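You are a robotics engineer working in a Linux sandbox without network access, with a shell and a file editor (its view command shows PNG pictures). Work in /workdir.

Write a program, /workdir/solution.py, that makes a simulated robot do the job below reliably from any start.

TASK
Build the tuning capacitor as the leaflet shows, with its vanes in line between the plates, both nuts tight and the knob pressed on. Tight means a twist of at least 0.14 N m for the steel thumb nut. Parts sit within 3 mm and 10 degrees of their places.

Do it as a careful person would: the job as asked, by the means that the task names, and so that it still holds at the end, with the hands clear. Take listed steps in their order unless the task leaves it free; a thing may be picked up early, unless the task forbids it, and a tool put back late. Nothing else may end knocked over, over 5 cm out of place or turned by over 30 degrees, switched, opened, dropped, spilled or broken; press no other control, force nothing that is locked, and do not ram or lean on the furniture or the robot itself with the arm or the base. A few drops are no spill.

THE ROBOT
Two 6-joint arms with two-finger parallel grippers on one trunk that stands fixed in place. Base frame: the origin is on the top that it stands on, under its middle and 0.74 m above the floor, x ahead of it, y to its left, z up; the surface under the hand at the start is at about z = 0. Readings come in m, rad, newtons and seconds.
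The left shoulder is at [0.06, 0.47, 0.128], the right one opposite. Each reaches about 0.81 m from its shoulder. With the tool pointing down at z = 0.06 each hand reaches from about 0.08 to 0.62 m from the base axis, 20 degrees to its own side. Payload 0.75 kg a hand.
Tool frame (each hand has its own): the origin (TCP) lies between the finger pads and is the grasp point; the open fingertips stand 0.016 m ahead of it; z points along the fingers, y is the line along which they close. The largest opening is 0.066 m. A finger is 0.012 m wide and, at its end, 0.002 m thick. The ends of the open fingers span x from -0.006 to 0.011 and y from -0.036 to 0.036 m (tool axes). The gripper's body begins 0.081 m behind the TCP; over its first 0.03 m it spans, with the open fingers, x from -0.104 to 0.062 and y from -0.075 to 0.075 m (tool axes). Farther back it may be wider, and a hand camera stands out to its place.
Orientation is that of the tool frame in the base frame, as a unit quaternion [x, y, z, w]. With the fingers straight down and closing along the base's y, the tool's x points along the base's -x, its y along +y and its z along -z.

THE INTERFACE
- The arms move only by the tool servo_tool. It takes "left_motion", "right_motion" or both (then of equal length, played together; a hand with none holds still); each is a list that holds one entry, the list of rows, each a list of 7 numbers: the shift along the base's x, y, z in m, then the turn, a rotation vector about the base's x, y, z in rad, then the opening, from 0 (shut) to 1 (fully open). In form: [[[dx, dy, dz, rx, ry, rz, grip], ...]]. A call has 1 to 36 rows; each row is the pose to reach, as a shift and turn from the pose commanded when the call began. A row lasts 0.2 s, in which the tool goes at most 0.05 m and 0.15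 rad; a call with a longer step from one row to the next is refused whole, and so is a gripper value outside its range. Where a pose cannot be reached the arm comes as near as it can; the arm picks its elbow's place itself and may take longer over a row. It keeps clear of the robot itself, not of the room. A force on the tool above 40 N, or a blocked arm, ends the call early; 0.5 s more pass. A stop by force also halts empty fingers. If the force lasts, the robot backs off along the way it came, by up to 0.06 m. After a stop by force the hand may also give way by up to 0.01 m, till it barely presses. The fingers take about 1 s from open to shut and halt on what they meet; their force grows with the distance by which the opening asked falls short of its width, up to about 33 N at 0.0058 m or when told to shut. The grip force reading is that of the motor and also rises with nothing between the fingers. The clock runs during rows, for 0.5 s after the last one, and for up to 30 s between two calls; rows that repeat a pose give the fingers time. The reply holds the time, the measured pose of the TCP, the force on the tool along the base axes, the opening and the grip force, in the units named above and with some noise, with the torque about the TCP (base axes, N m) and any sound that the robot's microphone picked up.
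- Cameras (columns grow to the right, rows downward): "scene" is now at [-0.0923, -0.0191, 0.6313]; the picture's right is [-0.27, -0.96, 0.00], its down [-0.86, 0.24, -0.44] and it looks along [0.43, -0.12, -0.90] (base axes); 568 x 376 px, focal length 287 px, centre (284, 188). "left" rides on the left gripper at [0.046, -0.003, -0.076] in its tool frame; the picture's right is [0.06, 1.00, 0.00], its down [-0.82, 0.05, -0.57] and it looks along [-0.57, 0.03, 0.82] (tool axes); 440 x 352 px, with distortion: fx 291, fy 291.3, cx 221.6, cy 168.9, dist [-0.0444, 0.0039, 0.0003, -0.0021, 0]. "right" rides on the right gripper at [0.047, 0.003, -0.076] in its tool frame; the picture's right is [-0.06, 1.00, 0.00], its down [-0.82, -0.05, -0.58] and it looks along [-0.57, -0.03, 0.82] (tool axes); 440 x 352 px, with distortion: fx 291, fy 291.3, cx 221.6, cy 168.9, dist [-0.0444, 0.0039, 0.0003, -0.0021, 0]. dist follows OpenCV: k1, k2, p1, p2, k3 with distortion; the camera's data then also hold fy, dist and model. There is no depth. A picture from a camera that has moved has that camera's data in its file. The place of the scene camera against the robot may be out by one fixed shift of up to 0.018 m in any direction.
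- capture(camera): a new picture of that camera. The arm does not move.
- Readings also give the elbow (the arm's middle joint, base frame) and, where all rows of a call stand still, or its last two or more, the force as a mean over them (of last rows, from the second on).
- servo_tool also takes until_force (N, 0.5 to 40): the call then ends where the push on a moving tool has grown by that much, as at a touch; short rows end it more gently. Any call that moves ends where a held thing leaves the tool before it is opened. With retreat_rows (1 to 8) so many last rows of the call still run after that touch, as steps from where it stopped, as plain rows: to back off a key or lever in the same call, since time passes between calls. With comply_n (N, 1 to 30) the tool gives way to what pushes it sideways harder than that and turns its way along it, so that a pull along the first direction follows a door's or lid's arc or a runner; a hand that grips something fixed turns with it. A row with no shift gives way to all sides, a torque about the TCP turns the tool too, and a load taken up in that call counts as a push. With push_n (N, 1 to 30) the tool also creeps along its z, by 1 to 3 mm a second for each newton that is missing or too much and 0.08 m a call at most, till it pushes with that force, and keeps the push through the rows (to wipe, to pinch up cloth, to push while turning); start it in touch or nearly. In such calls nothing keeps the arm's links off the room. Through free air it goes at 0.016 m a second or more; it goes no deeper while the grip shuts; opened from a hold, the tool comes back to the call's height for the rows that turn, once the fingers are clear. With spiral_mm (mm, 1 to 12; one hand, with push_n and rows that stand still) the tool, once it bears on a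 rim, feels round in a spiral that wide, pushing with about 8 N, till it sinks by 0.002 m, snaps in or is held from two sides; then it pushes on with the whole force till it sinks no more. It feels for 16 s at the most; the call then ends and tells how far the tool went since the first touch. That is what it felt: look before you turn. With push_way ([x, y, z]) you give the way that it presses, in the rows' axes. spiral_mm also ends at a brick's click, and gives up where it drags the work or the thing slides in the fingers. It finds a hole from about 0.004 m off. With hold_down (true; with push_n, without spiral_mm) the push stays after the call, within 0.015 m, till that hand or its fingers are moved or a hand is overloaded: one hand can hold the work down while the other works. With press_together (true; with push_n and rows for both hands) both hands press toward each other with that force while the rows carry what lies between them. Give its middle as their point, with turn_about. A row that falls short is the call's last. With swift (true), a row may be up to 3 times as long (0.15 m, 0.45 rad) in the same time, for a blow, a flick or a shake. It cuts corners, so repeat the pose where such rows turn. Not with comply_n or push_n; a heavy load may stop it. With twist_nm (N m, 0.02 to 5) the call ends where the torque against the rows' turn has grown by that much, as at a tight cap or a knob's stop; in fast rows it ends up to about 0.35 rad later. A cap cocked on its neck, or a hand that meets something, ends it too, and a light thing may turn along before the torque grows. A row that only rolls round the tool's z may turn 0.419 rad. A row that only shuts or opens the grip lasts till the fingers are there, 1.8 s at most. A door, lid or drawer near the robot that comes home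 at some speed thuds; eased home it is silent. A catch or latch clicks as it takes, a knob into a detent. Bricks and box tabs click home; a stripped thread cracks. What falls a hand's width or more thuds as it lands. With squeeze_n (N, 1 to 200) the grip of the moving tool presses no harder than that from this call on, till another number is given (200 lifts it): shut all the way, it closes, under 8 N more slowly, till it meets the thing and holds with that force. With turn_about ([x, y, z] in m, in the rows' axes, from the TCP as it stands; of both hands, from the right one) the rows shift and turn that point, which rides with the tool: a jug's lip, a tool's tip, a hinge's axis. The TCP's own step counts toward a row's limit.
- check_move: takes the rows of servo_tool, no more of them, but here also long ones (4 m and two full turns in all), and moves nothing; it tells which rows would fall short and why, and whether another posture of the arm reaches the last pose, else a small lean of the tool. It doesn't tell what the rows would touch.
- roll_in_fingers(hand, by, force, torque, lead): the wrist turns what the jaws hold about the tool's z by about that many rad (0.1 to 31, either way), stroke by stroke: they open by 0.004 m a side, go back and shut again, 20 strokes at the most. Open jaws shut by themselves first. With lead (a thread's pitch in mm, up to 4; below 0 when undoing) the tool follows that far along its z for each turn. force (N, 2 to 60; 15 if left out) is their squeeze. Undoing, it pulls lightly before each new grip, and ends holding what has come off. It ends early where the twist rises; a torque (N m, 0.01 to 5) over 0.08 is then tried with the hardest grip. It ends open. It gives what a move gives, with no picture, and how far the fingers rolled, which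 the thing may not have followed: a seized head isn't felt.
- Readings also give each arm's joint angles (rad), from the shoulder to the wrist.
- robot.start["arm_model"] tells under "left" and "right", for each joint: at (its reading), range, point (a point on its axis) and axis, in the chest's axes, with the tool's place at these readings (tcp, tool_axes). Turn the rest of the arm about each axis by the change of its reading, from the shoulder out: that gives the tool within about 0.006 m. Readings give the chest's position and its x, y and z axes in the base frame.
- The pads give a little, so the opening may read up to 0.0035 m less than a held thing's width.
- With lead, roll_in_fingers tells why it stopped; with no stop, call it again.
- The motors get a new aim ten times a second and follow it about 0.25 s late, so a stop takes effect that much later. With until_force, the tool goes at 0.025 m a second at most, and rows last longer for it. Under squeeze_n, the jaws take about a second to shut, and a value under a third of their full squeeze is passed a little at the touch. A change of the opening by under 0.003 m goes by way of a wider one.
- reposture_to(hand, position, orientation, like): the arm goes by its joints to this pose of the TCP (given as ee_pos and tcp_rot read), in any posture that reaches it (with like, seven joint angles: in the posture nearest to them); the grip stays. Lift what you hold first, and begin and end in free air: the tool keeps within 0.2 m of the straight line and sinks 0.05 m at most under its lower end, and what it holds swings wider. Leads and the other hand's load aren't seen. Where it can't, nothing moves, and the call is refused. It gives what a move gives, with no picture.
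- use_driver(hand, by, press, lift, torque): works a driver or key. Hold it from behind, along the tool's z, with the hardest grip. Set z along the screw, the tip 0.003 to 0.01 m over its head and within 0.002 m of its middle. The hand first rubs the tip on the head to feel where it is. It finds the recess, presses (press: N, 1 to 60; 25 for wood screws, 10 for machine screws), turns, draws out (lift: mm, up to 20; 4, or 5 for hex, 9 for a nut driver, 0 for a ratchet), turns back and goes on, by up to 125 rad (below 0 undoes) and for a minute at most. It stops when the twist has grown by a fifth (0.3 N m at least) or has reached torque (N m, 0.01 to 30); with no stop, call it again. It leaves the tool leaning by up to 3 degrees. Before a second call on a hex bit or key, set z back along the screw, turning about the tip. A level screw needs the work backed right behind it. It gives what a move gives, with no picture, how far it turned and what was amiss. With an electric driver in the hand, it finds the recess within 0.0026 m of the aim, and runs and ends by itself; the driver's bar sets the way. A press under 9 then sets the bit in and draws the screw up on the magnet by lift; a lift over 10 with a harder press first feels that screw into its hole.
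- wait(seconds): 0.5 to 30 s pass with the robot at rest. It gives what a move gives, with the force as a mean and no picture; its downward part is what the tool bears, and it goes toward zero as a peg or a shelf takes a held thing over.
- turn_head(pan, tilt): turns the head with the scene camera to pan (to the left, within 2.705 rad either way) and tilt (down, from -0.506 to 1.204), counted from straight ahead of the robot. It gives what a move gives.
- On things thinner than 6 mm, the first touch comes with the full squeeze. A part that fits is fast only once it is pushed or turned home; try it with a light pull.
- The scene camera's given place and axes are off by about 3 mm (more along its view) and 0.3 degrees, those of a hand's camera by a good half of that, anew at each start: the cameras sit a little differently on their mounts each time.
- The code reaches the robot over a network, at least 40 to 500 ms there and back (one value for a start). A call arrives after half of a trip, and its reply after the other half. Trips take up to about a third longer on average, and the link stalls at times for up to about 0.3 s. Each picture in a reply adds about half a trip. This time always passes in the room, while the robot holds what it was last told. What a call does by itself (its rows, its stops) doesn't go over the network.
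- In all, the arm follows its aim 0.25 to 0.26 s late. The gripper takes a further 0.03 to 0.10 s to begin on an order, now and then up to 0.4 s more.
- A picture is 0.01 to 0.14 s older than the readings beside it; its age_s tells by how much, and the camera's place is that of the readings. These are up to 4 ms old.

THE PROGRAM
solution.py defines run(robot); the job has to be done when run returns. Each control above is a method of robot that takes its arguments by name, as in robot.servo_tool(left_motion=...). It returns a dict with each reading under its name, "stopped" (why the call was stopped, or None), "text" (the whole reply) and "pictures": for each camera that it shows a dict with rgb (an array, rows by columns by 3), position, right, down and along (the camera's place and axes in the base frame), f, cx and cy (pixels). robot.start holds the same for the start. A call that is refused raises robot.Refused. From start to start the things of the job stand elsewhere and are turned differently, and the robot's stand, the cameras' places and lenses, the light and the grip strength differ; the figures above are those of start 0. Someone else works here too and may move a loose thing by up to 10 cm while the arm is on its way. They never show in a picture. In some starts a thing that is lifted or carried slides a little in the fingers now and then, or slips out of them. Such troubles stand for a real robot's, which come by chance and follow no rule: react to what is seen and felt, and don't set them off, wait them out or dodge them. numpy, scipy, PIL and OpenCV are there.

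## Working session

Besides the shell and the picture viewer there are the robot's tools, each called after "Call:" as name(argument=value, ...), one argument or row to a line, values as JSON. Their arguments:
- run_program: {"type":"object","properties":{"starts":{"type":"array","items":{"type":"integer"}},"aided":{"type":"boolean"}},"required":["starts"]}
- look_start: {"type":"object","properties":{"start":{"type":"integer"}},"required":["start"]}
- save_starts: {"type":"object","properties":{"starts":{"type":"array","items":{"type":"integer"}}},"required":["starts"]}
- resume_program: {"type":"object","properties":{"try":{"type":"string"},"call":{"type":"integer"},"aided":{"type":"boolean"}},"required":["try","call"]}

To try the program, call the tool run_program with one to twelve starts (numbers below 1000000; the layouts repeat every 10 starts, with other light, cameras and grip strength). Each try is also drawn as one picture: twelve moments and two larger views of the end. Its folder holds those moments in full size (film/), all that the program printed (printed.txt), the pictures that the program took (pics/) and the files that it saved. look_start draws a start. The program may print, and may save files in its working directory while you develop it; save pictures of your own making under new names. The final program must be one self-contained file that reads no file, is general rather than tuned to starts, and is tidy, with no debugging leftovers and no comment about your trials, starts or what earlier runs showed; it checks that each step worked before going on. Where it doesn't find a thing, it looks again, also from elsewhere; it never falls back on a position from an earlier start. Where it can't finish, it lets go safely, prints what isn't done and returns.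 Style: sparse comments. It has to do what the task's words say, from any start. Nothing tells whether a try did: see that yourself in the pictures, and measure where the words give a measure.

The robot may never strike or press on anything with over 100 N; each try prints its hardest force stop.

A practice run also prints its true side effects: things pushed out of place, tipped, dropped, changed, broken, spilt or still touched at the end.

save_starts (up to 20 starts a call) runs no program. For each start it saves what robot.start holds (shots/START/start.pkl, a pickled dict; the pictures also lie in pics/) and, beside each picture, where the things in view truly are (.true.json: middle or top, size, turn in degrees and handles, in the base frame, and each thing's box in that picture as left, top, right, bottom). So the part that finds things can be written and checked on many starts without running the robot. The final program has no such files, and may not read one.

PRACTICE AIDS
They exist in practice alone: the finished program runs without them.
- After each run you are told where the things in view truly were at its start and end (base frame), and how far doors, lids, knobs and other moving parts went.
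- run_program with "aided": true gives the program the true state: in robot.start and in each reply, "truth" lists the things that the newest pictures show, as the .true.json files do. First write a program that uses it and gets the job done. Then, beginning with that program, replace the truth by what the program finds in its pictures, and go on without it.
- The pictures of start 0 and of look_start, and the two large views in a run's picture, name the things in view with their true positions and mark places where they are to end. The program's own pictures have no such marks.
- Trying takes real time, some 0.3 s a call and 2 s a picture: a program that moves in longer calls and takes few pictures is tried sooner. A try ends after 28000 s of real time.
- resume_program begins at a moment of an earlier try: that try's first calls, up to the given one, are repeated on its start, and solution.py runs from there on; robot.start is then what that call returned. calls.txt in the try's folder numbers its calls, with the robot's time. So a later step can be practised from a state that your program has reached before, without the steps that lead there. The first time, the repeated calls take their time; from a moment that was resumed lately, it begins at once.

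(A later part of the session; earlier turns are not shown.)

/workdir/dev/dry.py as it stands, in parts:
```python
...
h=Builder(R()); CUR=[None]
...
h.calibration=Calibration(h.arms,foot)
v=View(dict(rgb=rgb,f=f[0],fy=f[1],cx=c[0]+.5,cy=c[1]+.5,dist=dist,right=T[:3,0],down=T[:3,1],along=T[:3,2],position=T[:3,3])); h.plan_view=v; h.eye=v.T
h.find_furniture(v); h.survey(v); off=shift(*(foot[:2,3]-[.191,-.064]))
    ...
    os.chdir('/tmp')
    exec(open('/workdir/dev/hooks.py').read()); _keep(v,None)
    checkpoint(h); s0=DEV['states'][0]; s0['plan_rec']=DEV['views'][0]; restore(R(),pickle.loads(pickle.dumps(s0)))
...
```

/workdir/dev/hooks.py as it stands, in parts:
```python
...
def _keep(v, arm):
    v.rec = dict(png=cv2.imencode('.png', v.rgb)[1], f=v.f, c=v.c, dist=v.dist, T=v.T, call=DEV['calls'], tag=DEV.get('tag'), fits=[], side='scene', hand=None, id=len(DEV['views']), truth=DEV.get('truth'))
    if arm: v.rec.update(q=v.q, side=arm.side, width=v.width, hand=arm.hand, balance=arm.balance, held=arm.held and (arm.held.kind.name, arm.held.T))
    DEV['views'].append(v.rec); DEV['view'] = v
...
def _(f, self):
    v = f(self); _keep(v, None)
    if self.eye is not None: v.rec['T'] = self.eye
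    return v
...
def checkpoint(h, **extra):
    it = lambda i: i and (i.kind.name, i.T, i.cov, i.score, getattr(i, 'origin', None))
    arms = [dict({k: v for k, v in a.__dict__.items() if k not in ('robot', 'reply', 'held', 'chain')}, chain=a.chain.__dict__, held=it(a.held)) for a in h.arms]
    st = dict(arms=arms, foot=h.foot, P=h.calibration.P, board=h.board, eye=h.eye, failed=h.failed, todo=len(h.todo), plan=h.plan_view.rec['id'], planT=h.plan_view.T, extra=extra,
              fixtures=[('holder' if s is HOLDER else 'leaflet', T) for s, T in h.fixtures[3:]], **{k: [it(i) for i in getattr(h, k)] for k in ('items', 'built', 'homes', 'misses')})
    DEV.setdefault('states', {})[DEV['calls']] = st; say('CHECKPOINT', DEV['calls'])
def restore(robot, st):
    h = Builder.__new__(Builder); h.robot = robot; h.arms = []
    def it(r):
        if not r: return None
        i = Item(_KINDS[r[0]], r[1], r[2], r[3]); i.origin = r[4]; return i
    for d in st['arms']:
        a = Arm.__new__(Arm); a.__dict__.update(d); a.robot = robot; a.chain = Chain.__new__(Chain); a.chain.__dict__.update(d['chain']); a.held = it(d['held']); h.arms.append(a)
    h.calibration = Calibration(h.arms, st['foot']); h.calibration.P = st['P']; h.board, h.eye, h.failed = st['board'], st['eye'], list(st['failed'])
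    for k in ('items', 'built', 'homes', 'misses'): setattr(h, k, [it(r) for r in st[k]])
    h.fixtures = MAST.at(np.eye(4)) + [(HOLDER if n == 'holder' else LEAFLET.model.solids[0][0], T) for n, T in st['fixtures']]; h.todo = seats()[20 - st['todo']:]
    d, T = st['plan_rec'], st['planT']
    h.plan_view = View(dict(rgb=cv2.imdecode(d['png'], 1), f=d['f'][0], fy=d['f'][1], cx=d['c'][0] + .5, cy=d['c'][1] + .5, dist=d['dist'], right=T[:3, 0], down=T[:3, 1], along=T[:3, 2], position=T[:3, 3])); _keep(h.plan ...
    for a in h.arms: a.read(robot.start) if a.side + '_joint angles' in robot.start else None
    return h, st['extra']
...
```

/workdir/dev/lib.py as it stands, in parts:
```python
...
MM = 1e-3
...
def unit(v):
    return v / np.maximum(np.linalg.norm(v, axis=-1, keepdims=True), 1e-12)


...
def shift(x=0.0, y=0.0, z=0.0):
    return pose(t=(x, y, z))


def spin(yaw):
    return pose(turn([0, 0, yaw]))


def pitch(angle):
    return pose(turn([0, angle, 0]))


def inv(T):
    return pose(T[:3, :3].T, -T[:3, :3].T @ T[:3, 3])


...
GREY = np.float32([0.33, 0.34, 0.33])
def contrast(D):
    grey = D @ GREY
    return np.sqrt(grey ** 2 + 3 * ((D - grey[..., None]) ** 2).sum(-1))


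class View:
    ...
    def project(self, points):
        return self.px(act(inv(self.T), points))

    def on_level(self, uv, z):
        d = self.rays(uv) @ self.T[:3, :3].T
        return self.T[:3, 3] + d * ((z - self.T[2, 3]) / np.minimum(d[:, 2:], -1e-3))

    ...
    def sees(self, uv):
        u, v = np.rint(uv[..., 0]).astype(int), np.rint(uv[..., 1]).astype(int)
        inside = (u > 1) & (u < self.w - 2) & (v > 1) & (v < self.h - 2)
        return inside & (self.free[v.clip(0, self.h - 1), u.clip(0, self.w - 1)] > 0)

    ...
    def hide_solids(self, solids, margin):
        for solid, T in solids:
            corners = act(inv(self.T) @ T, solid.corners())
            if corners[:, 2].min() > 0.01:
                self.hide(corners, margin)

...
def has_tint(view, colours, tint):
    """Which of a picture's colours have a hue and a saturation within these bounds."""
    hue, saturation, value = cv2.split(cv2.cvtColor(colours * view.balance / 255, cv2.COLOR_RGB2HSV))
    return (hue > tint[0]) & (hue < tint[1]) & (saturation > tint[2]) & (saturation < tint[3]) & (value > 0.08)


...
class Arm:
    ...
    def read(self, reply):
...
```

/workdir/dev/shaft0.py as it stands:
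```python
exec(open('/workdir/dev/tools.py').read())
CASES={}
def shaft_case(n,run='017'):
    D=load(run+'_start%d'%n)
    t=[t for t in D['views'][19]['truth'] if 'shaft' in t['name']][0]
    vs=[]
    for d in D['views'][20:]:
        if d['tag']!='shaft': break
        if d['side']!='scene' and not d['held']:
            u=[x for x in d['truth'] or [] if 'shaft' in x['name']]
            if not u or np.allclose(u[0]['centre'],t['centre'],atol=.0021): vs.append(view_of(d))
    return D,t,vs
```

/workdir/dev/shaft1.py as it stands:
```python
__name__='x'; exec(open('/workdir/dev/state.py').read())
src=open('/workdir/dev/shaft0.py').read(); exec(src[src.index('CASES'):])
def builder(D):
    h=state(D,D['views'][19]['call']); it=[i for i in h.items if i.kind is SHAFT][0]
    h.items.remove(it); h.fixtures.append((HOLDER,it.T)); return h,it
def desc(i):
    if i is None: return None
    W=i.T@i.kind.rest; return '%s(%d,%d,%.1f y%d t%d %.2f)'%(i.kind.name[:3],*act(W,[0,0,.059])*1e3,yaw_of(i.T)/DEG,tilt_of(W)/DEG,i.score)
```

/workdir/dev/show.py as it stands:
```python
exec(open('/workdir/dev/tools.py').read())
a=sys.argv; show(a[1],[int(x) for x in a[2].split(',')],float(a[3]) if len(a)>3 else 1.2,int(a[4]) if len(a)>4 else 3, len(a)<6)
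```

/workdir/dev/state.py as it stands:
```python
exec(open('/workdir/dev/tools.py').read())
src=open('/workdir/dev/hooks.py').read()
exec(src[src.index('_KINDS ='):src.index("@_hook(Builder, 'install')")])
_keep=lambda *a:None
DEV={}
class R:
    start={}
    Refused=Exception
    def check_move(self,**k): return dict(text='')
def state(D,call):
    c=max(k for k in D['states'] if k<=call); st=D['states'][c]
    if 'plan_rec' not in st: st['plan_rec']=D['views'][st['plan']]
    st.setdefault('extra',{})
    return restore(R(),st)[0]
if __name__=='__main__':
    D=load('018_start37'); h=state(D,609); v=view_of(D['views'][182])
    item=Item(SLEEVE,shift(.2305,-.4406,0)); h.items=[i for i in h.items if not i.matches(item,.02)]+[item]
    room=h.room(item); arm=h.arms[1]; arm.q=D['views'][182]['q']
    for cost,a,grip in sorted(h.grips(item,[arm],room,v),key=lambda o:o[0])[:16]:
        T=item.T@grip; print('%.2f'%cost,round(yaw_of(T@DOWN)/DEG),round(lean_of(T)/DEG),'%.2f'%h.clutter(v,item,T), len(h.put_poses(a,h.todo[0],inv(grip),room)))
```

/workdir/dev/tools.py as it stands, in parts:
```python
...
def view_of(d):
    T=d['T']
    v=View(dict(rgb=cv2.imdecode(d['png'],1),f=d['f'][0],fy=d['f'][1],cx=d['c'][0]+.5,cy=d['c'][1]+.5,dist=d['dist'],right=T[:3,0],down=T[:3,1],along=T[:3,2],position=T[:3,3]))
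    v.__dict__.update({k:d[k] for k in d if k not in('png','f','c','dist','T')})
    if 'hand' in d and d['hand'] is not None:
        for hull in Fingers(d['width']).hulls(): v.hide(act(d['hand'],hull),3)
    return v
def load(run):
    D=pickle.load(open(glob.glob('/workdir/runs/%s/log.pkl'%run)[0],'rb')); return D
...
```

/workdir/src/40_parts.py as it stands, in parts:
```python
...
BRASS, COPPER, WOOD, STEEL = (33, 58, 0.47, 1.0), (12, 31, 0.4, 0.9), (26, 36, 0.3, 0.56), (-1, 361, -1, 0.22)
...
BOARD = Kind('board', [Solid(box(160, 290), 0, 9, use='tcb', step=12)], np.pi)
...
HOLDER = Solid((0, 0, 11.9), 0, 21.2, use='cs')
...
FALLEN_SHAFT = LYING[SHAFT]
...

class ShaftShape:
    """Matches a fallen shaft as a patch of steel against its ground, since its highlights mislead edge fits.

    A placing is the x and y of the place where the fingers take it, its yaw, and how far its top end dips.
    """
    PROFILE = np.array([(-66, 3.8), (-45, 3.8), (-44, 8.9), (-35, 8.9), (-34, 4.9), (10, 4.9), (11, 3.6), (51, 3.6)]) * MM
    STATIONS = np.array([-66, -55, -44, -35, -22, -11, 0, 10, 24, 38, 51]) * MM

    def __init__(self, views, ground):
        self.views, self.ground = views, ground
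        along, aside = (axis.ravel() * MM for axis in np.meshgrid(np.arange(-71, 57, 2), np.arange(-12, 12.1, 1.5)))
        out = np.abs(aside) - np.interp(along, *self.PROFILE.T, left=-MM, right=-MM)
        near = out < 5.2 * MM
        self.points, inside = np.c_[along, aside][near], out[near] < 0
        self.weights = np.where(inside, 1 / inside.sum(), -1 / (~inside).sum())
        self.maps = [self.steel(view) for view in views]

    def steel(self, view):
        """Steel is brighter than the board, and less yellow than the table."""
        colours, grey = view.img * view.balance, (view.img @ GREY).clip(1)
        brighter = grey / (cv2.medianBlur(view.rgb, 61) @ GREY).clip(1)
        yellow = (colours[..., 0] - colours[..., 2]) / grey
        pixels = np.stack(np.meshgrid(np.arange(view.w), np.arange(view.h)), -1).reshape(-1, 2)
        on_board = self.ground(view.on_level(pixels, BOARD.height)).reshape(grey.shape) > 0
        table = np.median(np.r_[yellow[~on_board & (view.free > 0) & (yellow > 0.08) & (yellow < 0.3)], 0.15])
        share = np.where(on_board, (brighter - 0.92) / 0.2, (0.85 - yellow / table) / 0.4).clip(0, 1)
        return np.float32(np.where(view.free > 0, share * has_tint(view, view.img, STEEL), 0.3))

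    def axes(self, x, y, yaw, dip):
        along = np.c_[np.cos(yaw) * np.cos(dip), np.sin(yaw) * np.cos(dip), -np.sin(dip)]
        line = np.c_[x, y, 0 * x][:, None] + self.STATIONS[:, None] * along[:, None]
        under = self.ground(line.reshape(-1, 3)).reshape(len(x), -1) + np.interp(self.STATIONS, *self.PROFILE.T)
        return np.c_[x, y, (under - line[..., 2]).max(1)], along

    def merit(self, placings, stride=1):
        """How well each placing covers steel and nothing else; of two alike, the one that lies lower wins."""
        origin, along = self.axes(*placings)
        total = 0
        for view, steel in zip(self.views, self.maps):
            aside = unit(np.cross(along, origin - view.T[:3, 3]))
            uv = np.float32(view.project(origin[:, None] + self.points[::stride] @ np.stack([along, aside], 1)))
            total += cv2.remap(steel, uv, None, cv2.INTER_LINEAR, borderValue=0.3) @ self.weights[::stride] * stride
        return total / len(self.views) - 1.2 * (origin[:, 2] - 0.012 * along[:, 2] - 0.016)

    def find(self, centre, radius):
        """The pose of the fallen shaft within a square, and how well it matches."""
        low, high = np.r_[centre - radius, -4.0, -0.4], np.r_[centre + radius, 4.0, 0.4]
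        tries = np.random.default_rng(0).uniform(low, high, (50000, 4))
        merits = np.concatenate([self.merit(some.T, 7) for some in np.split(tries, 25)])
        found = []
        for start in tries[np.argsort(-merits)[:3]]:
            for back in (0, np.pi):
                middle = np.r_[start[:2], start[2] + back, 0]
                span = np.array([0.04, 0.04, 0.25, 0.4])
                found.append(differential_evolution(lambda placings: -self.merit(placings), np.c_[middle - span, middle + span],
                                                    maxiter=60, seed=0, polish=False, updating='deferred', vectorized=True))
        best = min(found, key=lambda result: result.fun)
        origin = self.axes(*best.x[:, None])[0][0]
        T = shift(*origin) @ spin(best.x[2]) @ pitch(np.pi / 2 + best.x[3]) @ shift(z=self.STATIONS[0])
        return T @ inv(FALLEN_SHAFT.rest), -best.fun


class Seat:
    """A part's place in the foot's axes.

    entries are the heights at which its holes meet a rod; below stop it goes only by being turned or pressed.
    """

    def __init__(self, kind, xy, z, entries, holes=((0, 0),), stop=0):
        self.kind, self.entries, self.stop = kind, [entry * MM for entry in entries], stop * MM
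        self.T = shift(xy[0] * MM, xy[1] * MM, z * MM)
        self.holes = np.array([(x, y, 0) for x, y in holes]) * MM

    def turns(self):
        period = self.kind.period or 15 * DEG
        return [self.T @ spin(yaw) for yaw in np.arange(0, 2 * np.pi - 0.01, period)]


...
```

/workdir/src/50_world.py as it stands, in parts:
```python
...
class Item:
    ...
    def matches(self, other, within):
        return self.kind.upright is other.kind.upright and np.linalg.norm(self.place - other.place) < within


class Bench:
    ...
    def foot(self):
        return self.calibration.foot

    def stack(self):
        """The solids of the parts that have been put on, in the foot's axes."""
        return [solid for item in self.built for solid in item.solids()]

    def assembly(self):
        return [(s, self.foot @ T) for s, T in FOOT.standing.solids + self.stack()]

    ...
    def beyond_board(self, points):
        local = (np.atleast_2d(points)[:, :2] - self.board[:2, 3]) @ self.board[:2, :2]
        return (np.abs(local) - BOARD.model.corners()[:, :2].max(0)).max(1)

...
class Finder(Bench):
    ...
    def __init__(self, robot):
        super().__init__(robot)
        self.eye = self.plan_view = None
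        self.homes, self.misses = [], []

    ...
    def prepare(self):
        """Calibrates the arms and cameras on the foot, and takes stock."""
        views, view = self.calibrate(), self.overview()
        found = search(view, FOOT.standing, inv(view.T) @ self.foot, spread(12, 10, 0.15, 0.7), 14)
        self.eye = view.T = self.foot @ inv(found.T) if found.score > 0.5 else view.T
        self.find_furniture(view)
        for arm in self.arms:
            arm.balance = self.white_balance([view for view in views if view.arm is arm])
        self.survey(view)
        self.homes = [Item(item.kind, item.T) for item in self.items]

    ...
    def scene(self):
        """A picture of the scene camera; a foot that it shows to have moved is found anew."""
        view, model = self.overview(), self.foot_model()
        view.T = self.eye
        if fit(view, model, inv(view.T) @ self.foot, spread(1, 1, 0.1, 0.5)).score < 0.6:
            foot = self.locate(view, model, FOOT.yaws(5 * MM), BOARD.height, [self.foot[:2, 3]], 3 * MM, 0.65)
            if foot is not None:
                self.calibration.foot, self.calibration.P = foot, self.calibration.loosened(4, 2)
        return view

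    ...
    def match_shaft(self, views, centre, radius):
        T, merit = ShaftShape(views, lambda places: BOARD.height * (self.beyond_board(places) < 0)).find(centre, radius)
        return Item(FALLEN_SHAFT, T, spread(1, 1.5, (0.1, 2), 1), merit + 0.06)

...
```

View /tmp/m.png

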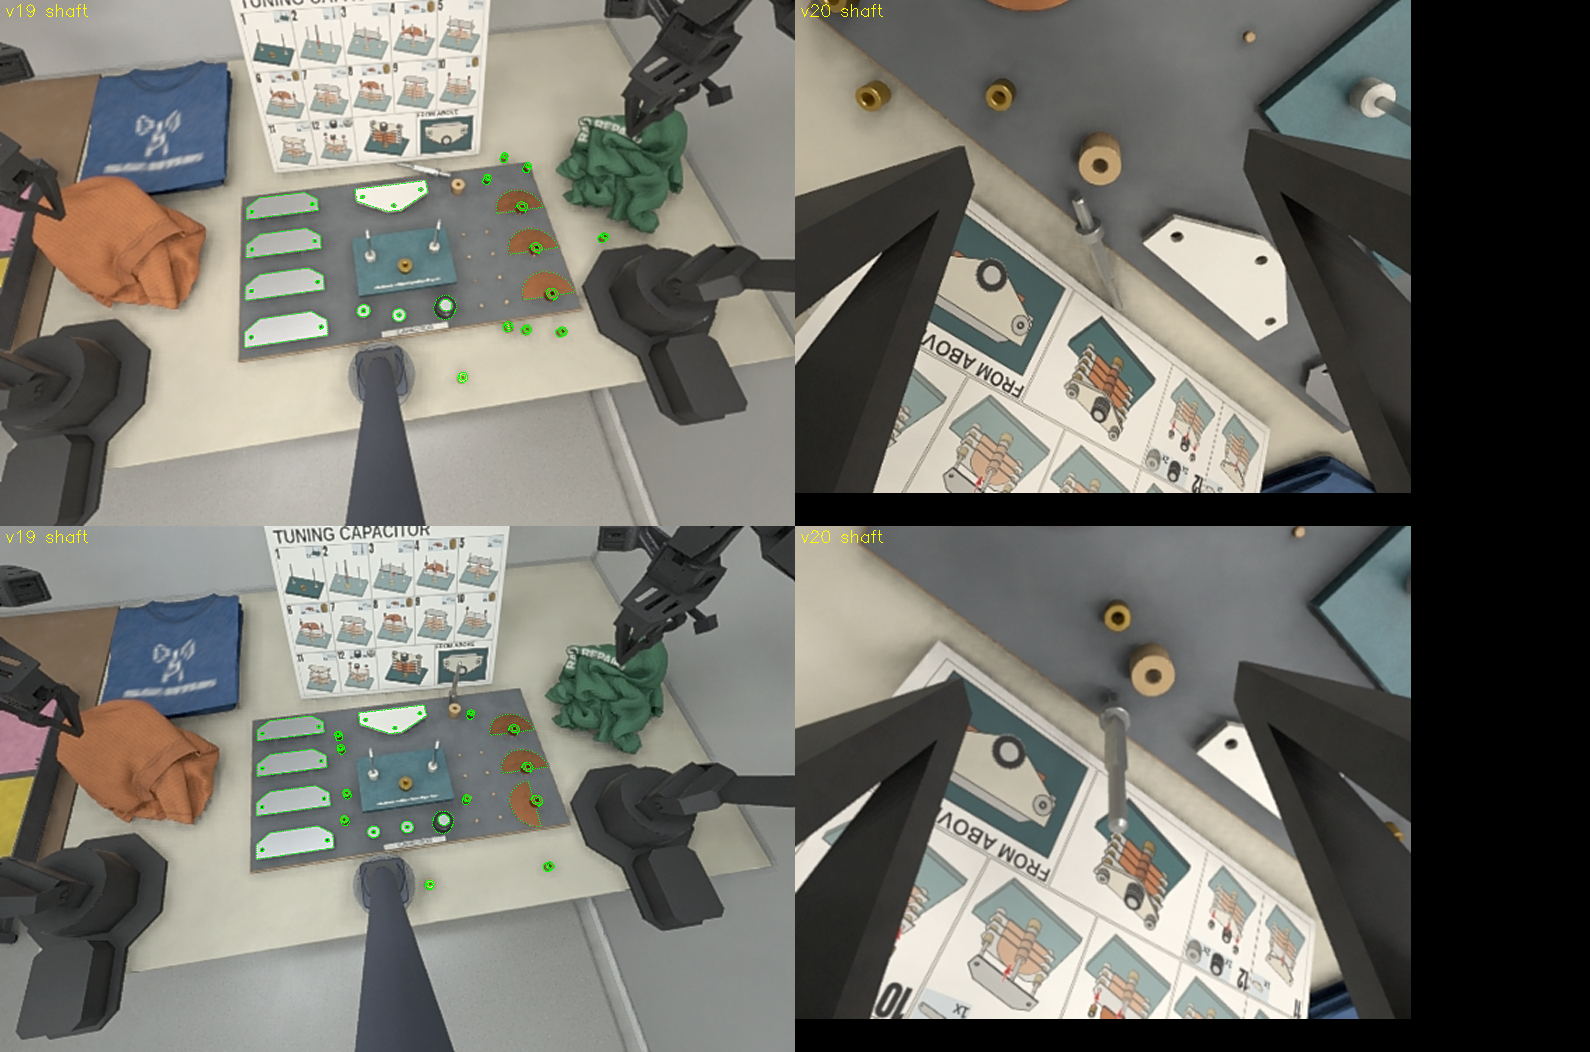

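```bash
cd /workdir; cp -r src /tmp/src_020; cat > /tmp/d1.py <<'EOF'
exec(open('/workdir/dev/shaft1.py').read())
ims=[]
for a in sys.argv[1:]:
    run,n=a.split('_'); D=load(run+'_start'+n); h,it=builder(D)
    st=D['states'][min(D['states'])]; A=view_of(D['views'][st['plan']]); B=view_of(D['views'][19])
    d=contrast(B.img-A.img); c=np.int32(B.project([.3,-.17,0])); sl=np.s_[max(0,c[1]-60):c[1]+60,c[0]-80:c[0]+80]
    print(a,st['plan'],np.median(d),np.percentile(d,90))
    ims.append(cv2.resize(np.hstack([B.rgb[sl],np.uint8((d[sl]*8).clip(0,255))[...,None].repeat(3,2)]),(640,240),interpolation=cv2.INTER_NEAREST))
cv2.imwrite('/tmp/m.png',np.vstack([np.hstack(ims[k:k+2]) for k in range(0,len(ims),2)])[...,::-1])
EOF
python3 /tmp/d1.py 020_23 020_24 020_26 020_28 017_21 019_26 019_25 019_21
```

```text
020_23 13 1.2257924 2.2585995
020_24 13 1.2443919 2.3972118
020_26 13 1.2292967 2.22933
020_28 13 1.2085372 2.1669276
017_21 13 1.2597066 2.4558141
019_26 13 1.2333827 2.2469819
019_25 13 1.2141876 2.2100887
019_21 13 1.2110711 2.2135894
```

View /tmp/m.png

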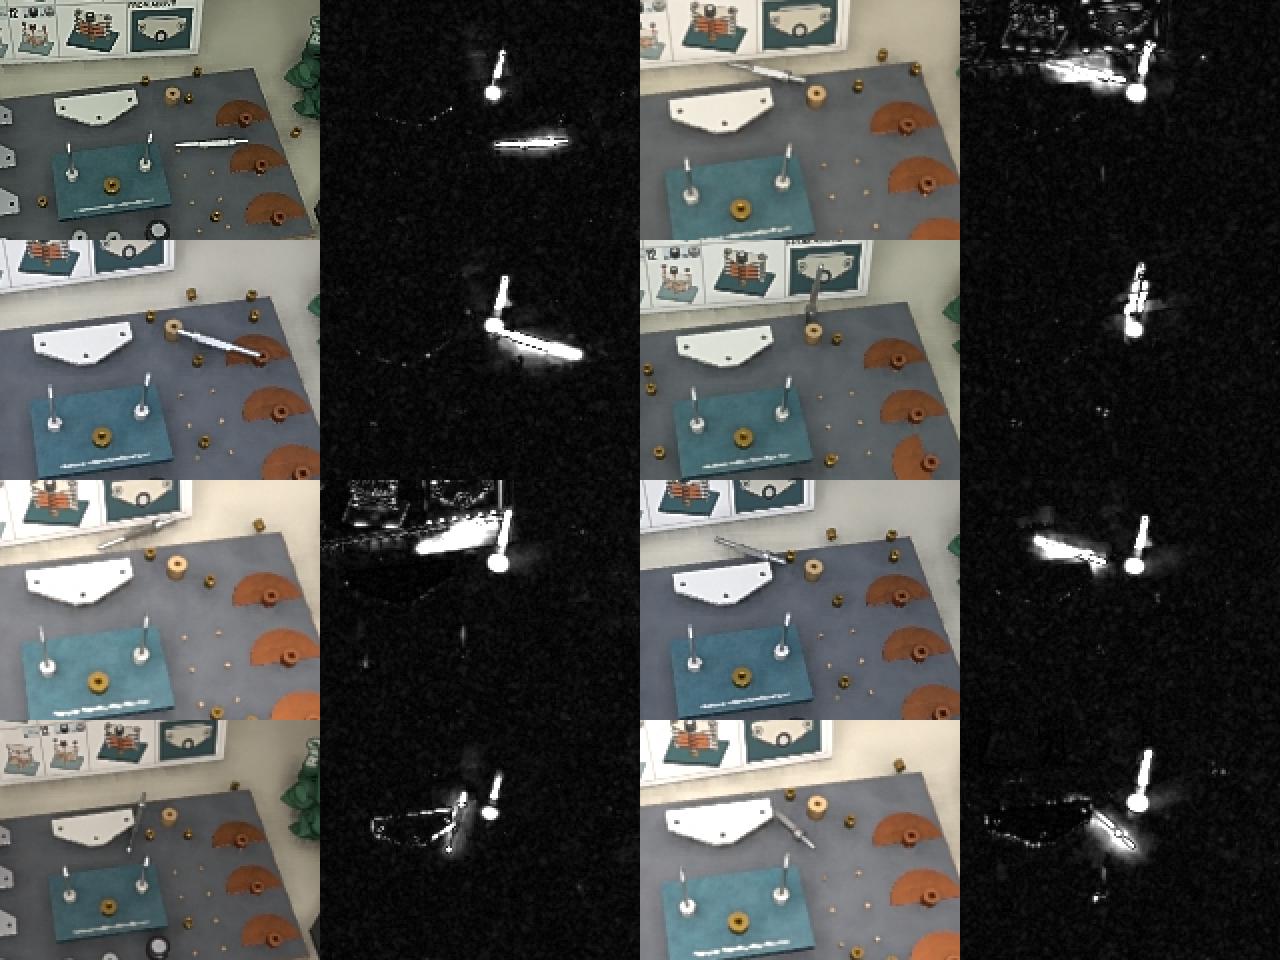

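```bash
cd /workdir; python3 - <<'EOF'
import re
p='src/40_parts.py'; s=open(p).read()
a=s.index('class ShaftShape:'); b=s.index('class Seat:')
new='''class ShaftShape:
    """Matches a fallen shaft as a patch of steel against its ground, since its highlights mislead edge fits.

    It counts only where the scene camera's picture has changed since the first one. A placing is the x and y of
    the place where the fingers take it, its yaw, how far its top end dips, and how far other things prop it up.
    """
    PROFILE = MM * np.array([(-66, 3.8), (-45, 3.8), (-44, 8.9), (-35, 8.9), (-34, 4.9), (10, 4.9), (11, 3.6), (51, 3.6)])
    STATIONS = MM * np.array([-66, -55, -44, -35, -22, -11, 0, 10, 24, 38, 51])

    def __init__(self, views, ground, scene, first):
        self.views, self.ground, self.scene = views, ground, scene
        along, aside = (axis.ravel() * MM for axis in np.meshgrid(np.arange(-71, 57, 2), np.arange(-12, 12.1, 1.5)))
        out = np.abs(aside) - np.interp(along, *self.PROFILE.T, left=-MM, right=-MM)
        near = out < 5.2 * MM
        self.points, inside = np.c_[along, aside][near], out[near] < 0
        self.weights = np.where(inside, 1 / inside.sum(), -1 / (~inside).sum())
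        self.maps = [self.steel(view) for view in views]
        self.unchanged = cv2.erode(np.float32(contrast(scene.img - first.img) < 14), np.ones((3, 3)))

    def steel(self, view):
        """Steel is brighter than the board, and less yellow than the table."""
        colours, grey = view.img * view.balance, (view.img @ GREY).clip(1)
        brighter = grey / (cv2.medianBlur(view.rgb, 61) @ GREY).clip(1)
        yellow = (colours[..., 0] - colours[..., 2]) / grey
        pixels = np.stack(np.meshgrid(np.arange(view.w), np.arange(view.h)), -1).reshape(-1, 2)
        on_board = self.ground(view.on_level(pixels, BOARD.height)).reshape(grey.shape) > 0
        table = np.median(np.r_[yellow[~on_board & (view.free > 0) & (yellow > 0.08) & (yellow < 0.3)], 0.15])
        share = np.where(on_board, (brighter - 0.92) / 0.2, (0.85 - yellow / table) / 0.4).clip(0, 1)
        return np.float32(np.where(view.free > 0, share * has_tint(view, view.img, STEEL), 0.3))

    def axes(self, x, y, yaw, dip, prop):
        along = np.c_[np.cos(yaw) * np.cos(dip), np.sin(yaw) * np.cos(dip), -np.sin(dip)]
        line = np.c_[x, y, 0 * x][:, None] + self.STATIONS[:, None] * along[:, None]
        under = self.ground(line.reshape(-1, 3)).reshape(len(x), -1) + np.interp(self.STATIONS, *self.PROFILE.T)
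        return np.c_[x, y, (under - line[..., 2]).max(1) + prop.clip(0)], along

    def merit(self, placings, stride=1):
        """How well each placing covers steel and nothing else; of two alike, the one that lies lower wins."""
        origin, along = self.axes(*placings)
        total = 0
        for view, steel in zip(self.views, self.maps):
            aside = unit(np.cross(along, origin - view.T[:3, 3]))
            uv = np.float32(view.project(origin[:, None] + self.points[::stride] @ np.stack([along, aside], 1)))
            total += cv2.remap(steel, uv, None, cv2.INTER_LINEAR, borderValue=0.3) @ self.weights[::stride] * stride
        uv = np.float32(self.scene.project(origin[:, None] + self.STATIONS[:, None] * along[:, None]))
        unchanged = cv2.remap(self.unchanged, uv, None, cv2.INTER_LINEAR, borderValue=1).mean(1)
        return total / len(self.views) - 0.5 * unchanged - 1.2 * (origin[:, 2] - 0.012 * along[:, 2] - 0.016)

    def find(self, centre, radius):
        """The pose of the fallen shaft within a square, and how well it matches."""
        low, high = np.r_[centre - radius, -4.0, -0.4, -0.03], np.r_[centre + radius, 4.0, 0.4, 0.02]
        tries = np.random.default_rng(0).uniform(low, high, (50000, 5))
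        merits = np.concatenate([self.merit(some.T, 7) for some in np.split(tries, 25)])
        span = np.array([0.04, 0.04, 0.25, 0.4, 0.025])
        middles = [np.r_[start[:2], start[2] + back, 0, 0] for start in tries[np.argsort(-merits)[:3]] for back in (0, np.pi)]
        found = [differential_evolution(lambda placings: -self.merit(placings), np.c_[middle - span, middle + span],
                                        maxiter=70, seed=0, polish=False, updating='deferred', vectorized=True)
                 for middle in middles]
        best = min(found, key=lambda result: result.fun)
        origin = self.axes(*best.x[:, None])[0][0]
        T = shift(*origin) @ spin(best.x[2]) @ pitch(np.pi / 2 + best.x[3]) @ shift(z=self.STATIONS[0])
        return T @ inv(FALLEN_SHAFT.rest), -best.fun


'''
open(p,'w').write(s[:a]+new+s[b:])
p='src/50_world.py'; s=open(p).read()
s=s.replace("self.eye = self.plan_view = None","self.first_view = self.plan_view = None")
s=s.replace("""        self.eye = view.T = self.foot @ inv(found.T) if found.score > 0.5 else view.T
""","""        view.T = self.foot @ inv(found.T) if found.score > 0.5 else view.T
        self.first_view = view
""")
s=s.replace("        view.T = self.eye\n","        view.T = self.first_view.T\n")
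s=s.replace("""        T, merit = ShaftShape(views, lambda places: BOARD.height * (self.beyond_board(places) < 0)).find(centre, radius)
""","""        def ground(places):
            return BOARD.height * (self.beyond_board(places) < 0)

        T, merit = ShaftShape(views, ground, self.plan_view, self.first_view).find(centre, radius)
""")
open(p,'w').write(s)
p='dev/hooks.py'; s=open(p).read()
s=s.replace("if self.eye is not None: v.rec['T'] = self.eye","if self.first_view is not None: v.rec['T'] = self.first_view.T")
s=s.replace("eye=h.eye,","eye=h.first_view.T,")
s=s.replace("h.board, h.eye, h.failed = st['board'], st['eye'], list(st['failed'])","h.board, h.failed = st['board'], list(st['failed'])")
s=s.replace("; _keep(h.plan_view, None)\n","; _keep(h.plan_view, None); h.first_view = h.plan_view\n")
open(p,'w').write(s)
p='dev/dry.py'; s=open(p).read()
s=s.replace("h.eye=v.T","h.first_view=v"); open(p,'w').write(s)
p='dev/shaft1.py'; s=open(p).read()
s=s.replace("h.items.remove(it);","h.plan_view=view_of(D['views'][19]); h.items.remove(it);"); open(p,'w').write(s)
EOF
grep -n "eye" src/50_world.py src/60_skills.py src/70_build.py dev/hooks.py dev/drop.py dev/full.py
cat > /tmp/s13.py <<'EOF'
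exec(open('/workdir/dev/shaft1.py').read())
cv2.setNumThreads(1)
for a in sys.argv[1:]:
    run,n=a.split('_'); D,t,vs=shaft_case(int(n),run); h,it=builder(D); off=h.foot[:2,3]-[.191,-.064]
    if t['tilt']<45: continue
    c=np.array(t['centre'])+[*off,0]; out='%s %s y%d t%d:'%(a,np.int32(c*1e3),t['yaw']-90,t['tilt'])
    seen=[]
    for v in vs[:4]:
        v.hide_solids(h.assembly()+[(s,T) for s,T in h.fixtures if s is not HOLDER],2)
        if not v.sees(v.project(c)): continue
        r=h.match_shaft([v],c[:2]+[-.03,.02],0.11); out+=' v%d'%v.id+desc(r)[3:]
        seen.append((v,r))
    if len(seen)>1:
        (p,i),(q,_)=sorted(seen,key=lambda s:-s[1].score)[:2]; out+='\n    C '+desc(h.match_shaft([p,q],i.T[:2,3],.03))
    print(out,flush=True)
EOF
export OMP_NUM_THREADS=1 OPENBLAS_NUM_THREADS=1
(timeout 550 python3 /tmp/s13.py 020_23 020_24 020_26 020_20 020_25 017_21 017_22 017_24 > /tmp/o1 2>&1 &); timeout 550 python3 /tmp/s13.py 019_21 019_22 019_23 019_25 019_26 019_28 017_27 017_28 >/tmp/o2 2>&1; sleep 15; cat /tmp/o1 /tmp/o2
```

```text
src/50_world.py:26:        slope = [log6(inv(seen) @ inv(arm.camera(view.q, arm.errors + d)) @ T) / 1e-5 for d in 1e-5 * np.eye(15)]
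src/50_world.py:38:        J[:, self.block(view.arm)], J[:, 30:] = slope, np.eye(6)
src/50_world.py:41:            trials = [np.eye(4)]
src/50_world.py:92:        self.items, self.built, self.fixtures = [], [], MAST.at(np.eye(4))
dev/hooks.py:93:def _(f, self, view, item, eye):
dev/hooks.py:94:    r = f(self, view, item, eye); F = DEV['found']; _mark(view, item.kind.name, item.kind.standing, F.T, F.score)
dev/hooks.py:155:    st = dict(arms=arms, foot=h.foot, P=h.calibration.P, board=h.board, eye=h.first_view.T, failed=h.failed, todo=len(h.todo), plan=h.plan_view.rec['id'], planT=h.plan_view.T, extra=extra,
dev/hooks.py:167:    h.fixtures = MAST.at(np.eye(4)) + [(HOLDER if n == 'holder' else LEAFLET.model.solids[0][0], T) for n, T in st['fixtures']]; h.todo = seats()[20 - st['todo']:]
020_23 [ 238 -236   16] y-99 t93: v20(236,-236,18.8 y83 t96 0.46)
020_24 [ 381 -132   13] y-116 t99: v20(381,-134,14.1 y58 t100 0.46) v24(364,-134,24.8 y-152 t69 0.41)
    C lyi(381,-134,14.8 y57 t100 0.40)
020_26 [ 296 -244   32] y-114 t93: v20(300,-241,16.4 y-116 t93 0.82) v21(300,-248,19.8 y-120 t87 0.89) v22(294,-247,30.2 y-116 t96 0.94) v23(293,-248,28.5 y-118 t74 0.76)
    C lyi(295,-247,28.1 y-117 t92 0.91)
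020_20 [ 400 -135    7] y-102 t93: v20(398,-137,7.8 y74 t94 0.76) v21(398,-137,7.2 y75 t93 0.86) v22(398,-137,7.2 y75 t93 0.85) v23(398,-135,7.2 y75 t93 0.60)
    C lyi(398,-137,7.3 y75 t93 0.85)
020_25 [ 301 -126   16] y-245 t93: v20(298,-123,16.5 y120 t93 0.68) v21(301,-125,16.2 y120 t93 0.91) v22(300,-126,16.4 y120 t93 0.92) v23(300,-126,19.0 y120 t96 0.85)
    C lyi(300,-125,16.5 y120 t93 0.91)
017_21 [ 411 -154    7] y-67 t93: v20(408,-154,7.3 y103 t93 0.38)
017_22 [ 267 -197   24] y-181 t101: v20(265,-194,19.0 y-172 t96 0.62) v21(263,-196,24.4 y-175 t101 0.79) v22(263,-196,26.8 y-173 t104 0.54) v23(263,-193,16.3 y-172 t93 0.63)
    C lyi(264,-196,24.4 y-175 t101 0.70)
017_24 [ 304 -169   31] y-41 t109: v20(305,-168,27.5 y156 t100 0.55) v22(285,-162,34.6 y164 t68 0.58) v23(301,-178,16.8 y142 t92 0.73)
    C lyi(304,-170,32.0 y150 t108 0.56)
019_21 [ 325 -147   16] y-148 t93: v20(323,-147,16.3 y33 t93 0.51) v21(323,-148,18.2 y31 t95 0.60) v22(322,-148,20.9 y31 t98 0.57) v23(323,-148,19.0 y32 t96 0.58)
    C lyi(323,-148,18.6 y31 t95 0.58)
019_22 [ 415 -257    7] y-92 t93: v20(412,-260,7.2 y-90 t93 0.72)
019_23 [ 383 -165   13] y2 t100: v20(381,-167,13.6 y1 t99 0.61)
019_25 [ 338 -134   16] y-201 t93: v20(338,-132,16.2 y156 t93 0.74) v21(337,-133,16.4 y156 t93 0.73) v22(340,-134,25.6 y156 t77 0.69) v23(353,-141,26.2 y-23 t107 0.50)
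    C lyi(336,-132,18.2 y156 t93 0.72)
019_26 [ 389 -109   13] y-117 t100: v20(387,-112,13.5 y50 t99 0.38)
019_28 [ 394 -225    7] y87 t93: v20(392,-224,7.7 y-95 t92 0.55) v21(393,-224,7.5 y-94 t92 0.62) v23(394,-224,10.3 y-92 t87 0.40)
    C lyi(393,-224,7.2 y-94 t93 0.58)
017_27 [ 278 -179   16] y-109 t93: v20(277,-176,16.7 y-107 t94 0.70) v22(269,-173,35.7 y-123 t67 0.63) v23(276,-183,16.7 y-108 t92 0.52) v24(277,-181,16.3 y-108 t93 0.44)
    C lyi(277,-177,17.6 y-108 t94 0.64)
017_28 [ 281 -219   16] y-243 t93: v20(281,-217,16.2 y-63 t93 0.85) v21(280,-217,16.2 y-63 t93 0.85) v22(280,-217,16.5 y-63 t92 0.78) v23(280,-216,16.8 y-63 t92 0.87)
    C lyi(281,-218,18.2 y-63 t95 0.84)
```

```bash
cd /workdir; for n in 20 25; do echo "=== $n"; grep -v -E "^\[[0-9]+ [0-9]+s\] (survey|truth)|settle|jaws|cal v|-----|move z" runs/020_start$n/printed.txt | sed -n '/INJECT/,/hover/p' | cut -c1-170 | head -44;  done; grep -h -A3 "grasp.*lying shaft" runs/019_*/printed.txt | grep refine | cut -c1-50
```

```text
=== 20
[51 134s] NOTE INJECT drop shaft [ 328.86 -198.09  151.29]
[52 136s] !! servo_tool None ['heard: thud']
the shaft slipped out of the fingers
[58 146s] scene v19 
[58 146s] NOTE seek shaft [ 328.97 -196.19]
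[61 180s]   sighted v20 lying shaft(400,-130,0,0.76)
[65 189s]   sighted v21 lying shaft(400,-130,0,0.86)
[68 195s]   confirm v22 0.44 z -619.9 lying shaft(400,-130,0,0.83) tilt 0.4 
[68 195s]   approach v22 right [ 400.76 -130.15    0.26] ('lying shaft', np.float64(0.83), array([ 400.27, -130.94,    0.2 ]), 75)
[69 195s]   grasp right lying shaft(400,-130,0,0.83) yaw 75 lean 0
[72 207s]   refine v23 0.57 n120 [ 400.95 -130.67   -0.81] by [ 0.45 -0.59 -1.    0.02 23.83 -1.76]
[74 210s]   refine v24 0.46 n80 [ 401.26 -130.74   -0.82] by [ 0.01 -0.31 -0.02  0.1   1.56 -0.1 ]
[80 219s]   held v25 0.69 w9.8 at [ 4.34 -0.01 15.58] by [ 2.39 -0.01 -5.93 -0.43 81.09 -8.94] in foot [205.61 -63.37  -3.93]
[81 223s]   RELAY right lying shaft lean 0
[88 242s]   relayed to [141.76  51.4    9.  ]
[92 250s]   sighted v26 lying shaft(138,51,10,0.70)
[95 256s]   confirm v27 0.69 z 155.2 lying shaft(140,51,8,0.72) tilt 0.2 
[95 256s]   approach v27 right [141.76  51.4    9.  ] ('lying shaft', np.float64(0.72), array([140.29,  51.13,   8.99]), -180)
[96 256s]   grasp right lying shaft(140,51,8,0.72) yaw 0 lean 32
[99 267s]   refine v28 0.61 n99 [138.55  50.26   6.5 ] by [ 1.75  0.87 -2.48  0.01 13.03 15.58]
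[101 270s]   refine v29 0.63 n96 [138.47  50.11   6.7 ] by [ 0.08  0.15  0.2  -0.04  0.9   0.56]
[106 280s] NOTE grasp failed
[110 289s] scene v30 
[111 289s] scene v31 
[111 289s] NOTE seek shaft [161.1  51.4]
[114 355s]   sighted v32 lying shaft(140,50,9,0.71)
[119 368s]   sighted v33 lying shaft(140,51,8,0.71)
[122 374s]   confirm v34 0.51 z -671.4 lying shaft(140,50,9,0.73) tilt 0.7 
[122 374s]   approach v34 right [140.06  50.52   9.  ] ('lying shaft', np.float64(0.73), array([140.12,  50.69,   9.46]), 180)
[123 374s]   grasp right lying shaft(140,50,9,0.73) yaw 0 lean 33
[126 385s]   refine v35 0.60 n99 [138.46  49.9    6.61] by [ 1.7   0.8  -2.83  0.01  3.8  19.66]
[128 388s]   refine v36 0.65 n92 [138.09  50.16   6.79] by [ 0.36 -0.28  0.18  0.1   1.7   0.33]
[133 397s] NOTE grasp failed
[137 406s] scene v37 
[137 406s] NOTE seek shaft [141.1  -2.6]
[140 442s]   sighted v38 lying shaft(139,51,9,0.63)
[144 449s]   sighted v39 lying shaft(139,51,9,0.70)
[147 454s]   confirm v40 0.44 z -613.2 lying shaft(140,50,9,0.74) tilt 0.2 
[147 454s]   approach v40 right [139.75  51.96   9.36] ('lying shaft', np.float64(0.74), array([140.09,  50.95,   9.02]), -180)
[148 454s]   grasp right lying shaft(140,50,9,0.74) yaw 0 lean 0
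[151 466s]   refine v41 0.60 n127 [138.3   51.17   6.89] by [ 1.8  -0.23 -2.12  0.01 15.91 -1.63]
[153 468s]   refine v42 0.55 n119 [138.26  51.1    6.69] by [ 0.04  0.07 -0.2   0.    1.29  0.76]
[158 476s]   held v43 0.81 w7.1 at [ 1.71 -0.13 19.36] by [ 0.08 -0.13 -0.01 -0.09  6.27 -0.2 ] in foot [-57.46 118.28  -2.3 ]
[159 480s]   RELAY right lying shaft lean 0
=== 25
[49 106s] NOTE INJECT drop shaft [ 331.88 -189.91  151.14]
[50 107s] !! servo_tool None ['heard: thud']
the shaft slipped out of the fingers
[56 115s] scene v19 
[56 115s] NOTE seek shaft [ 332.9  -186.53]
[59 149s]   sighted v20 lying shaft(295,-117,8,0.68)
[63 155s]   sighted v21 lying shaft(297,-119,9,0.91)
[66 160s]   confirm v22 0.42 z -568.4 lying shaft(297,-119,9,0.91) tilt 1.0 
[66 160s]   approach v22 right [ 295.45 -117.41    8.95] ('lying shaft', np.float64(0.91), array([ 297.1 , -119.96,    9.71]), 120)
[67 160s]   grasp right lying shaft(297,-119,9,0.91) yaw 120 lean -1
[70 171s]   refine v23 0.48 n121 [ 298.17 -119.15    8.26] by [  0.19  -1.32  -1.45   0.04 -11.3   -7.21]
[72 173s]   refine v24 0.51 n72 [ 298.67 -118.93    8.29] by [-0.06 -0.55  0.03  0.23  1.56  1.87]
[76 177s]   held v25 0.75 w7.4 at [ 3.16 -0.22 21.12] by [ 0.62 -0.22 -0.   -0.17 -5.5   0.39] in foot [103.57 -58.84  -1.05]
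[77 180s]   RELAY right lying shaft lean 0
[85 197s]   relayed to [ 256.51 -195.47    9.  ]
[89 204s]   sighted v26 lying shaft(255,-189,9,0.64)
[92 208s]   confirm v27 0.80 z 140.5 lying shaft(254,-191,10,0.67) tilt 2.3 
[92 208s]   approach v27 right [ 256.51 -195.47    9.  ] ('lying shaft', np.float64(0.67), array([ 254.54, -191.09,   10.44]), -1)
[93 208s]   grasp right lying shaft(254,-191,10,0.67) yaw 179 lean 30
[96 218s]   refine v28 0.78 n114 [ 254.69 -191.51    9.24] by [ 0.11 -0.42 -1.21  0.02 32.22 13.29]
[98 220s]   refine v29 0.77 n100 [ 254.2  -191.78    8.84] by [-0.49 -0.27 -0.39  0.11  6.24  0.35]
[107 230s]   held v30 0.90 w7.3 at [ 5.82 -0.05 17.79] by [ 0.23 -0.05 -3.39  3.43 50.6   5.86] in foot [  59.41 -132.24    2.44]
[112 242s]   held v31 0.95 w7.0 at [-54.25  -0.5   46.83] by [ 0.07  0.01  0.08 -0.64 -0.03  1.1 ] in foot [-34.86  44.95 142.74]
[114 246s]   held v32 0.95 w7.0 at [-54.28  -0.53  46.79] by [-0.04 -0.03 -0.04 -0.21 -1.75 -0.09] in foot [-16.57  -1.33  39.08]
[114 246s]   hover right end 7.5 yaw 0 q [0.97 0.67 1.28 0.69 1.89 0.9 ]
[70 200s]   refine v23 0.60 n148 [ 268.93 -182.16 
[72 203s]   refine v24 0.54 n124 [ 268.77 -182.   
[99 261s]   refine v28 0.63 n141 [183.74  52.06   
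[101 263s]   refine v29 0.51 n141 [183.48  52.06  
[159 433s]   refine v45 0.66 n143 [185.26  52.29  
[161 436s]   refine v46 0.52 n141 [185.09  52.14  
[70 167s]   refine v23 0.56 n146 [ 330.76 -144.77 
[72 169s]   refine v24 0.56 n124 [ 331.06 -144.63 
[96 210s]   refine v28 0.45 n109 [ 247.51 -222.66 
[98 211s]   refine v29 0.36 n96 [ 247.51 -222.66  
[117 298s]   refine v35 0.45 n108 [ 249.44 -223.11
[119 299s]   refine v36 0.44 n96 [ 248.3  -222.69 
[156 419s]   refine v46 0.37 n107 [ 242.48 -221.28
[81 214s]   refine v26 0.37 n146 [ 75.46 -66.21  1
[84 218s]   refine v26 0.42 n115 [ 72.22 -76.12  1
[102 268s]   refine v31 0.41 n116 [ 73.02 -75.18  
[72 168s]   refine v23 0.53 n109 [ 330.88 -131.48 
[74 170s]   refine v24 0.41 n98 [ 330.88 -131.48  
[83 215s]   refine v26 0.45 n116 [ 71.32 -74.01  1
[85 216s]   refine v27 0.31 n107 [ 71.32 -74.01  1
[105 275s]   refine v32 0.26 n139 [ 72.14 -52.09  
[73 171s]   refine v23 0.43 n114 [ 281.11 -253.39 
[75 172s]   refine v24 0.45 n105 [ 281.23 -253.85 
```

```bash
cd /workdir; cat > /tmp/s14.py <<'EOF'
exec(open('/workdir/dev/shaft1.py').read())
cv2.setNumThreads(1)
for a in sys.argv[1:]:
    run,n,ids=a.split('_'); D=load(run+'_start'+n); h,it=builder(D); out=a
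    for i in map(int,ids.split(',')):
        v=view_of(D['views'][i]); v.hide_solids(h.assembly()+[(s,T) for s,T in h.fixtures if s is not HOLDER],2)
        c=v.on_level(np.array([[220,130.]]),.009)[0,:2]
        r=h.match_shaft([v],c,0.11); out+=' v%d'%v.id+desc(r)[3:]
    print(out,flush=True)
EOF
export OMP_NUM_THREADS=1 OPENBLAS_NUM_THREADS=1
(timeout 550 python3 /tmp/s14.py 020_23_22,23,25 020_24_22,23,25 020_28_20,22,23,25 > /tmp/o1 2>&1 &); timeout 550 python3 /tmp/s14.py 020_21_20,21 020_22_20,21 020_27_20,21 020_29_20,21 017_21_22,23 >/tmp/o2 2>&1; sleep 5; cat /tmp/o1 /tmp/o2
```

```text
020_23_22,23,25 v22(310,-32,32.7 y-126 t70 0.06) v23(77,-60,36.8 y84 t67 0.27) v25(77,-57,18.0 y-91 t89 0.16)
020_24_22,23,25 v22(344,-132,28.8 y179 t67 0.19) v23(65,-46,19.2 y-89 t87 0.22) v25(62,-66,27.9 y-90 t76 0.24)
020_28_20,22,23,25 v20(412,-209,11.0 y151 t86 0.13) v22(306,-29,31.9 y55 t109 0.03) v23(71,-72,24.4 y-87 t82 0.17) v25(61,-64,28.1 y-96 t74 0.25)
020_21_20,21 v20(377,-215,19.9 y-23 t106 -0.05) v21(339,-230,58.2 y97 t67 0.23)
020_22_20,21 v20(378,-219,17.2 y-24 t103 0.07) v21(378,-218,25.9 y-28 t112 0.08)
020_27_20,21 v20(430,-52,13.6 y-99 t82 0.06) v21(354,-35,35.6 y-78 t67 0.14)
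020_29_20,21 v20(381,-129,26.8 y-137 t67 -0.05) v21(348,-252,35.8 y108 t67 0.22)
017_21_22,23 v22(310,-35,35.8 y-129 t67 0.09) v23(80,-35,35.5 y-84 t67 0.10)
```

```bash
cd /workdir; sed -n '/^\[101 /,/^\[110 /p;/^\[128 /,/^\[137 /p' runs/020_start20/printed.txt | grep -v -E "survey|truth" | cut -c1-150; grep -E "truth" runs/020_start20/printed.txt | cut -c1-50; grep board runs/020_start20/printed.txt | cut -c1-200; python3 dev/show.py 020_start20 27,28,29,42 1.2 2
```

```text
[101 270s]   refine v29 0.63 n96 [138.47  50.11   6.7 ] by [ 0.08  0.15  0.2  -0.04  0.9   0.56]
[104 277s]    settle n=1 miss 0.52 dz -0.6
[105 278s]    move z 37.2 miss [ 0.66 -0.31 10.85  6.24 -0.19  1.52] F [-1.7  5.8  4. ]
[106 280s]    move z 36.9 miss [ 0.66 -0.72 10.6   4.19 -0.63  0.68] F [-0.7 -3.7  3.1]
[106 280s] NOTE grasp failed
[107 281s]    jaws 18.1 force 0.1
[109 289s]    move z 256.5 miss [ 0.83  0.67  6.53  6.89  1.29 -6.56] F [6.6 5.8 5.4]
[110 289s] scene v30 
[128 388s]   refine v36 0.65 n92 [138.09  50.16   6.79] by [ 0.36 -0.28  0.18  0.1   1.7   0.33]
[131 394s]    settle n=1 miss 0.59 dz 1.5
[132 396s]    move z 43.9 miss [ 0.37  0.28 17.48  9.09  1.7  -9.13] F [-1.2  5.5  4.4]
[133 397s]    move z 42.0 miss [ 0.72 -0.04 15.6   5.19 -3.16 -5.19] F [-0.5 -0.2  4.2]
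[133 397s] NOTE grasp failed
[134 399s]    jaws 18.1 force 0.0
[136 406s]    move z 257.1 miss [  0.7    0.57   7.07   9.28   2.95 -11.25] F [5.6 5.  2.9]
[137 406s] scene v37 
[29 85s] truth shaft(329,-192,68|-90,0) plate(99,1
[58 146s] truth shaft(397,-132,7|-12,93) plate(99,
[110 289s] truth shaft(142,54,16|92,93) plate(99,1
[111 289s] truth shaft(142,54,16|92,93) plate(99,1
[137 406s] truth shaft(142,54,16|92,93) plate(99,1
[202 571s] truth shaft(174,-64,74|89,0) plate(99,1
[29 85s] board [221.1  -68.6    0.     0.     0.    -5.78] foot [194.98 -67.77   9.09   0.38  -0.25  -8.17] leaflet [array([440.95, -36.77,   6.  ])]
```

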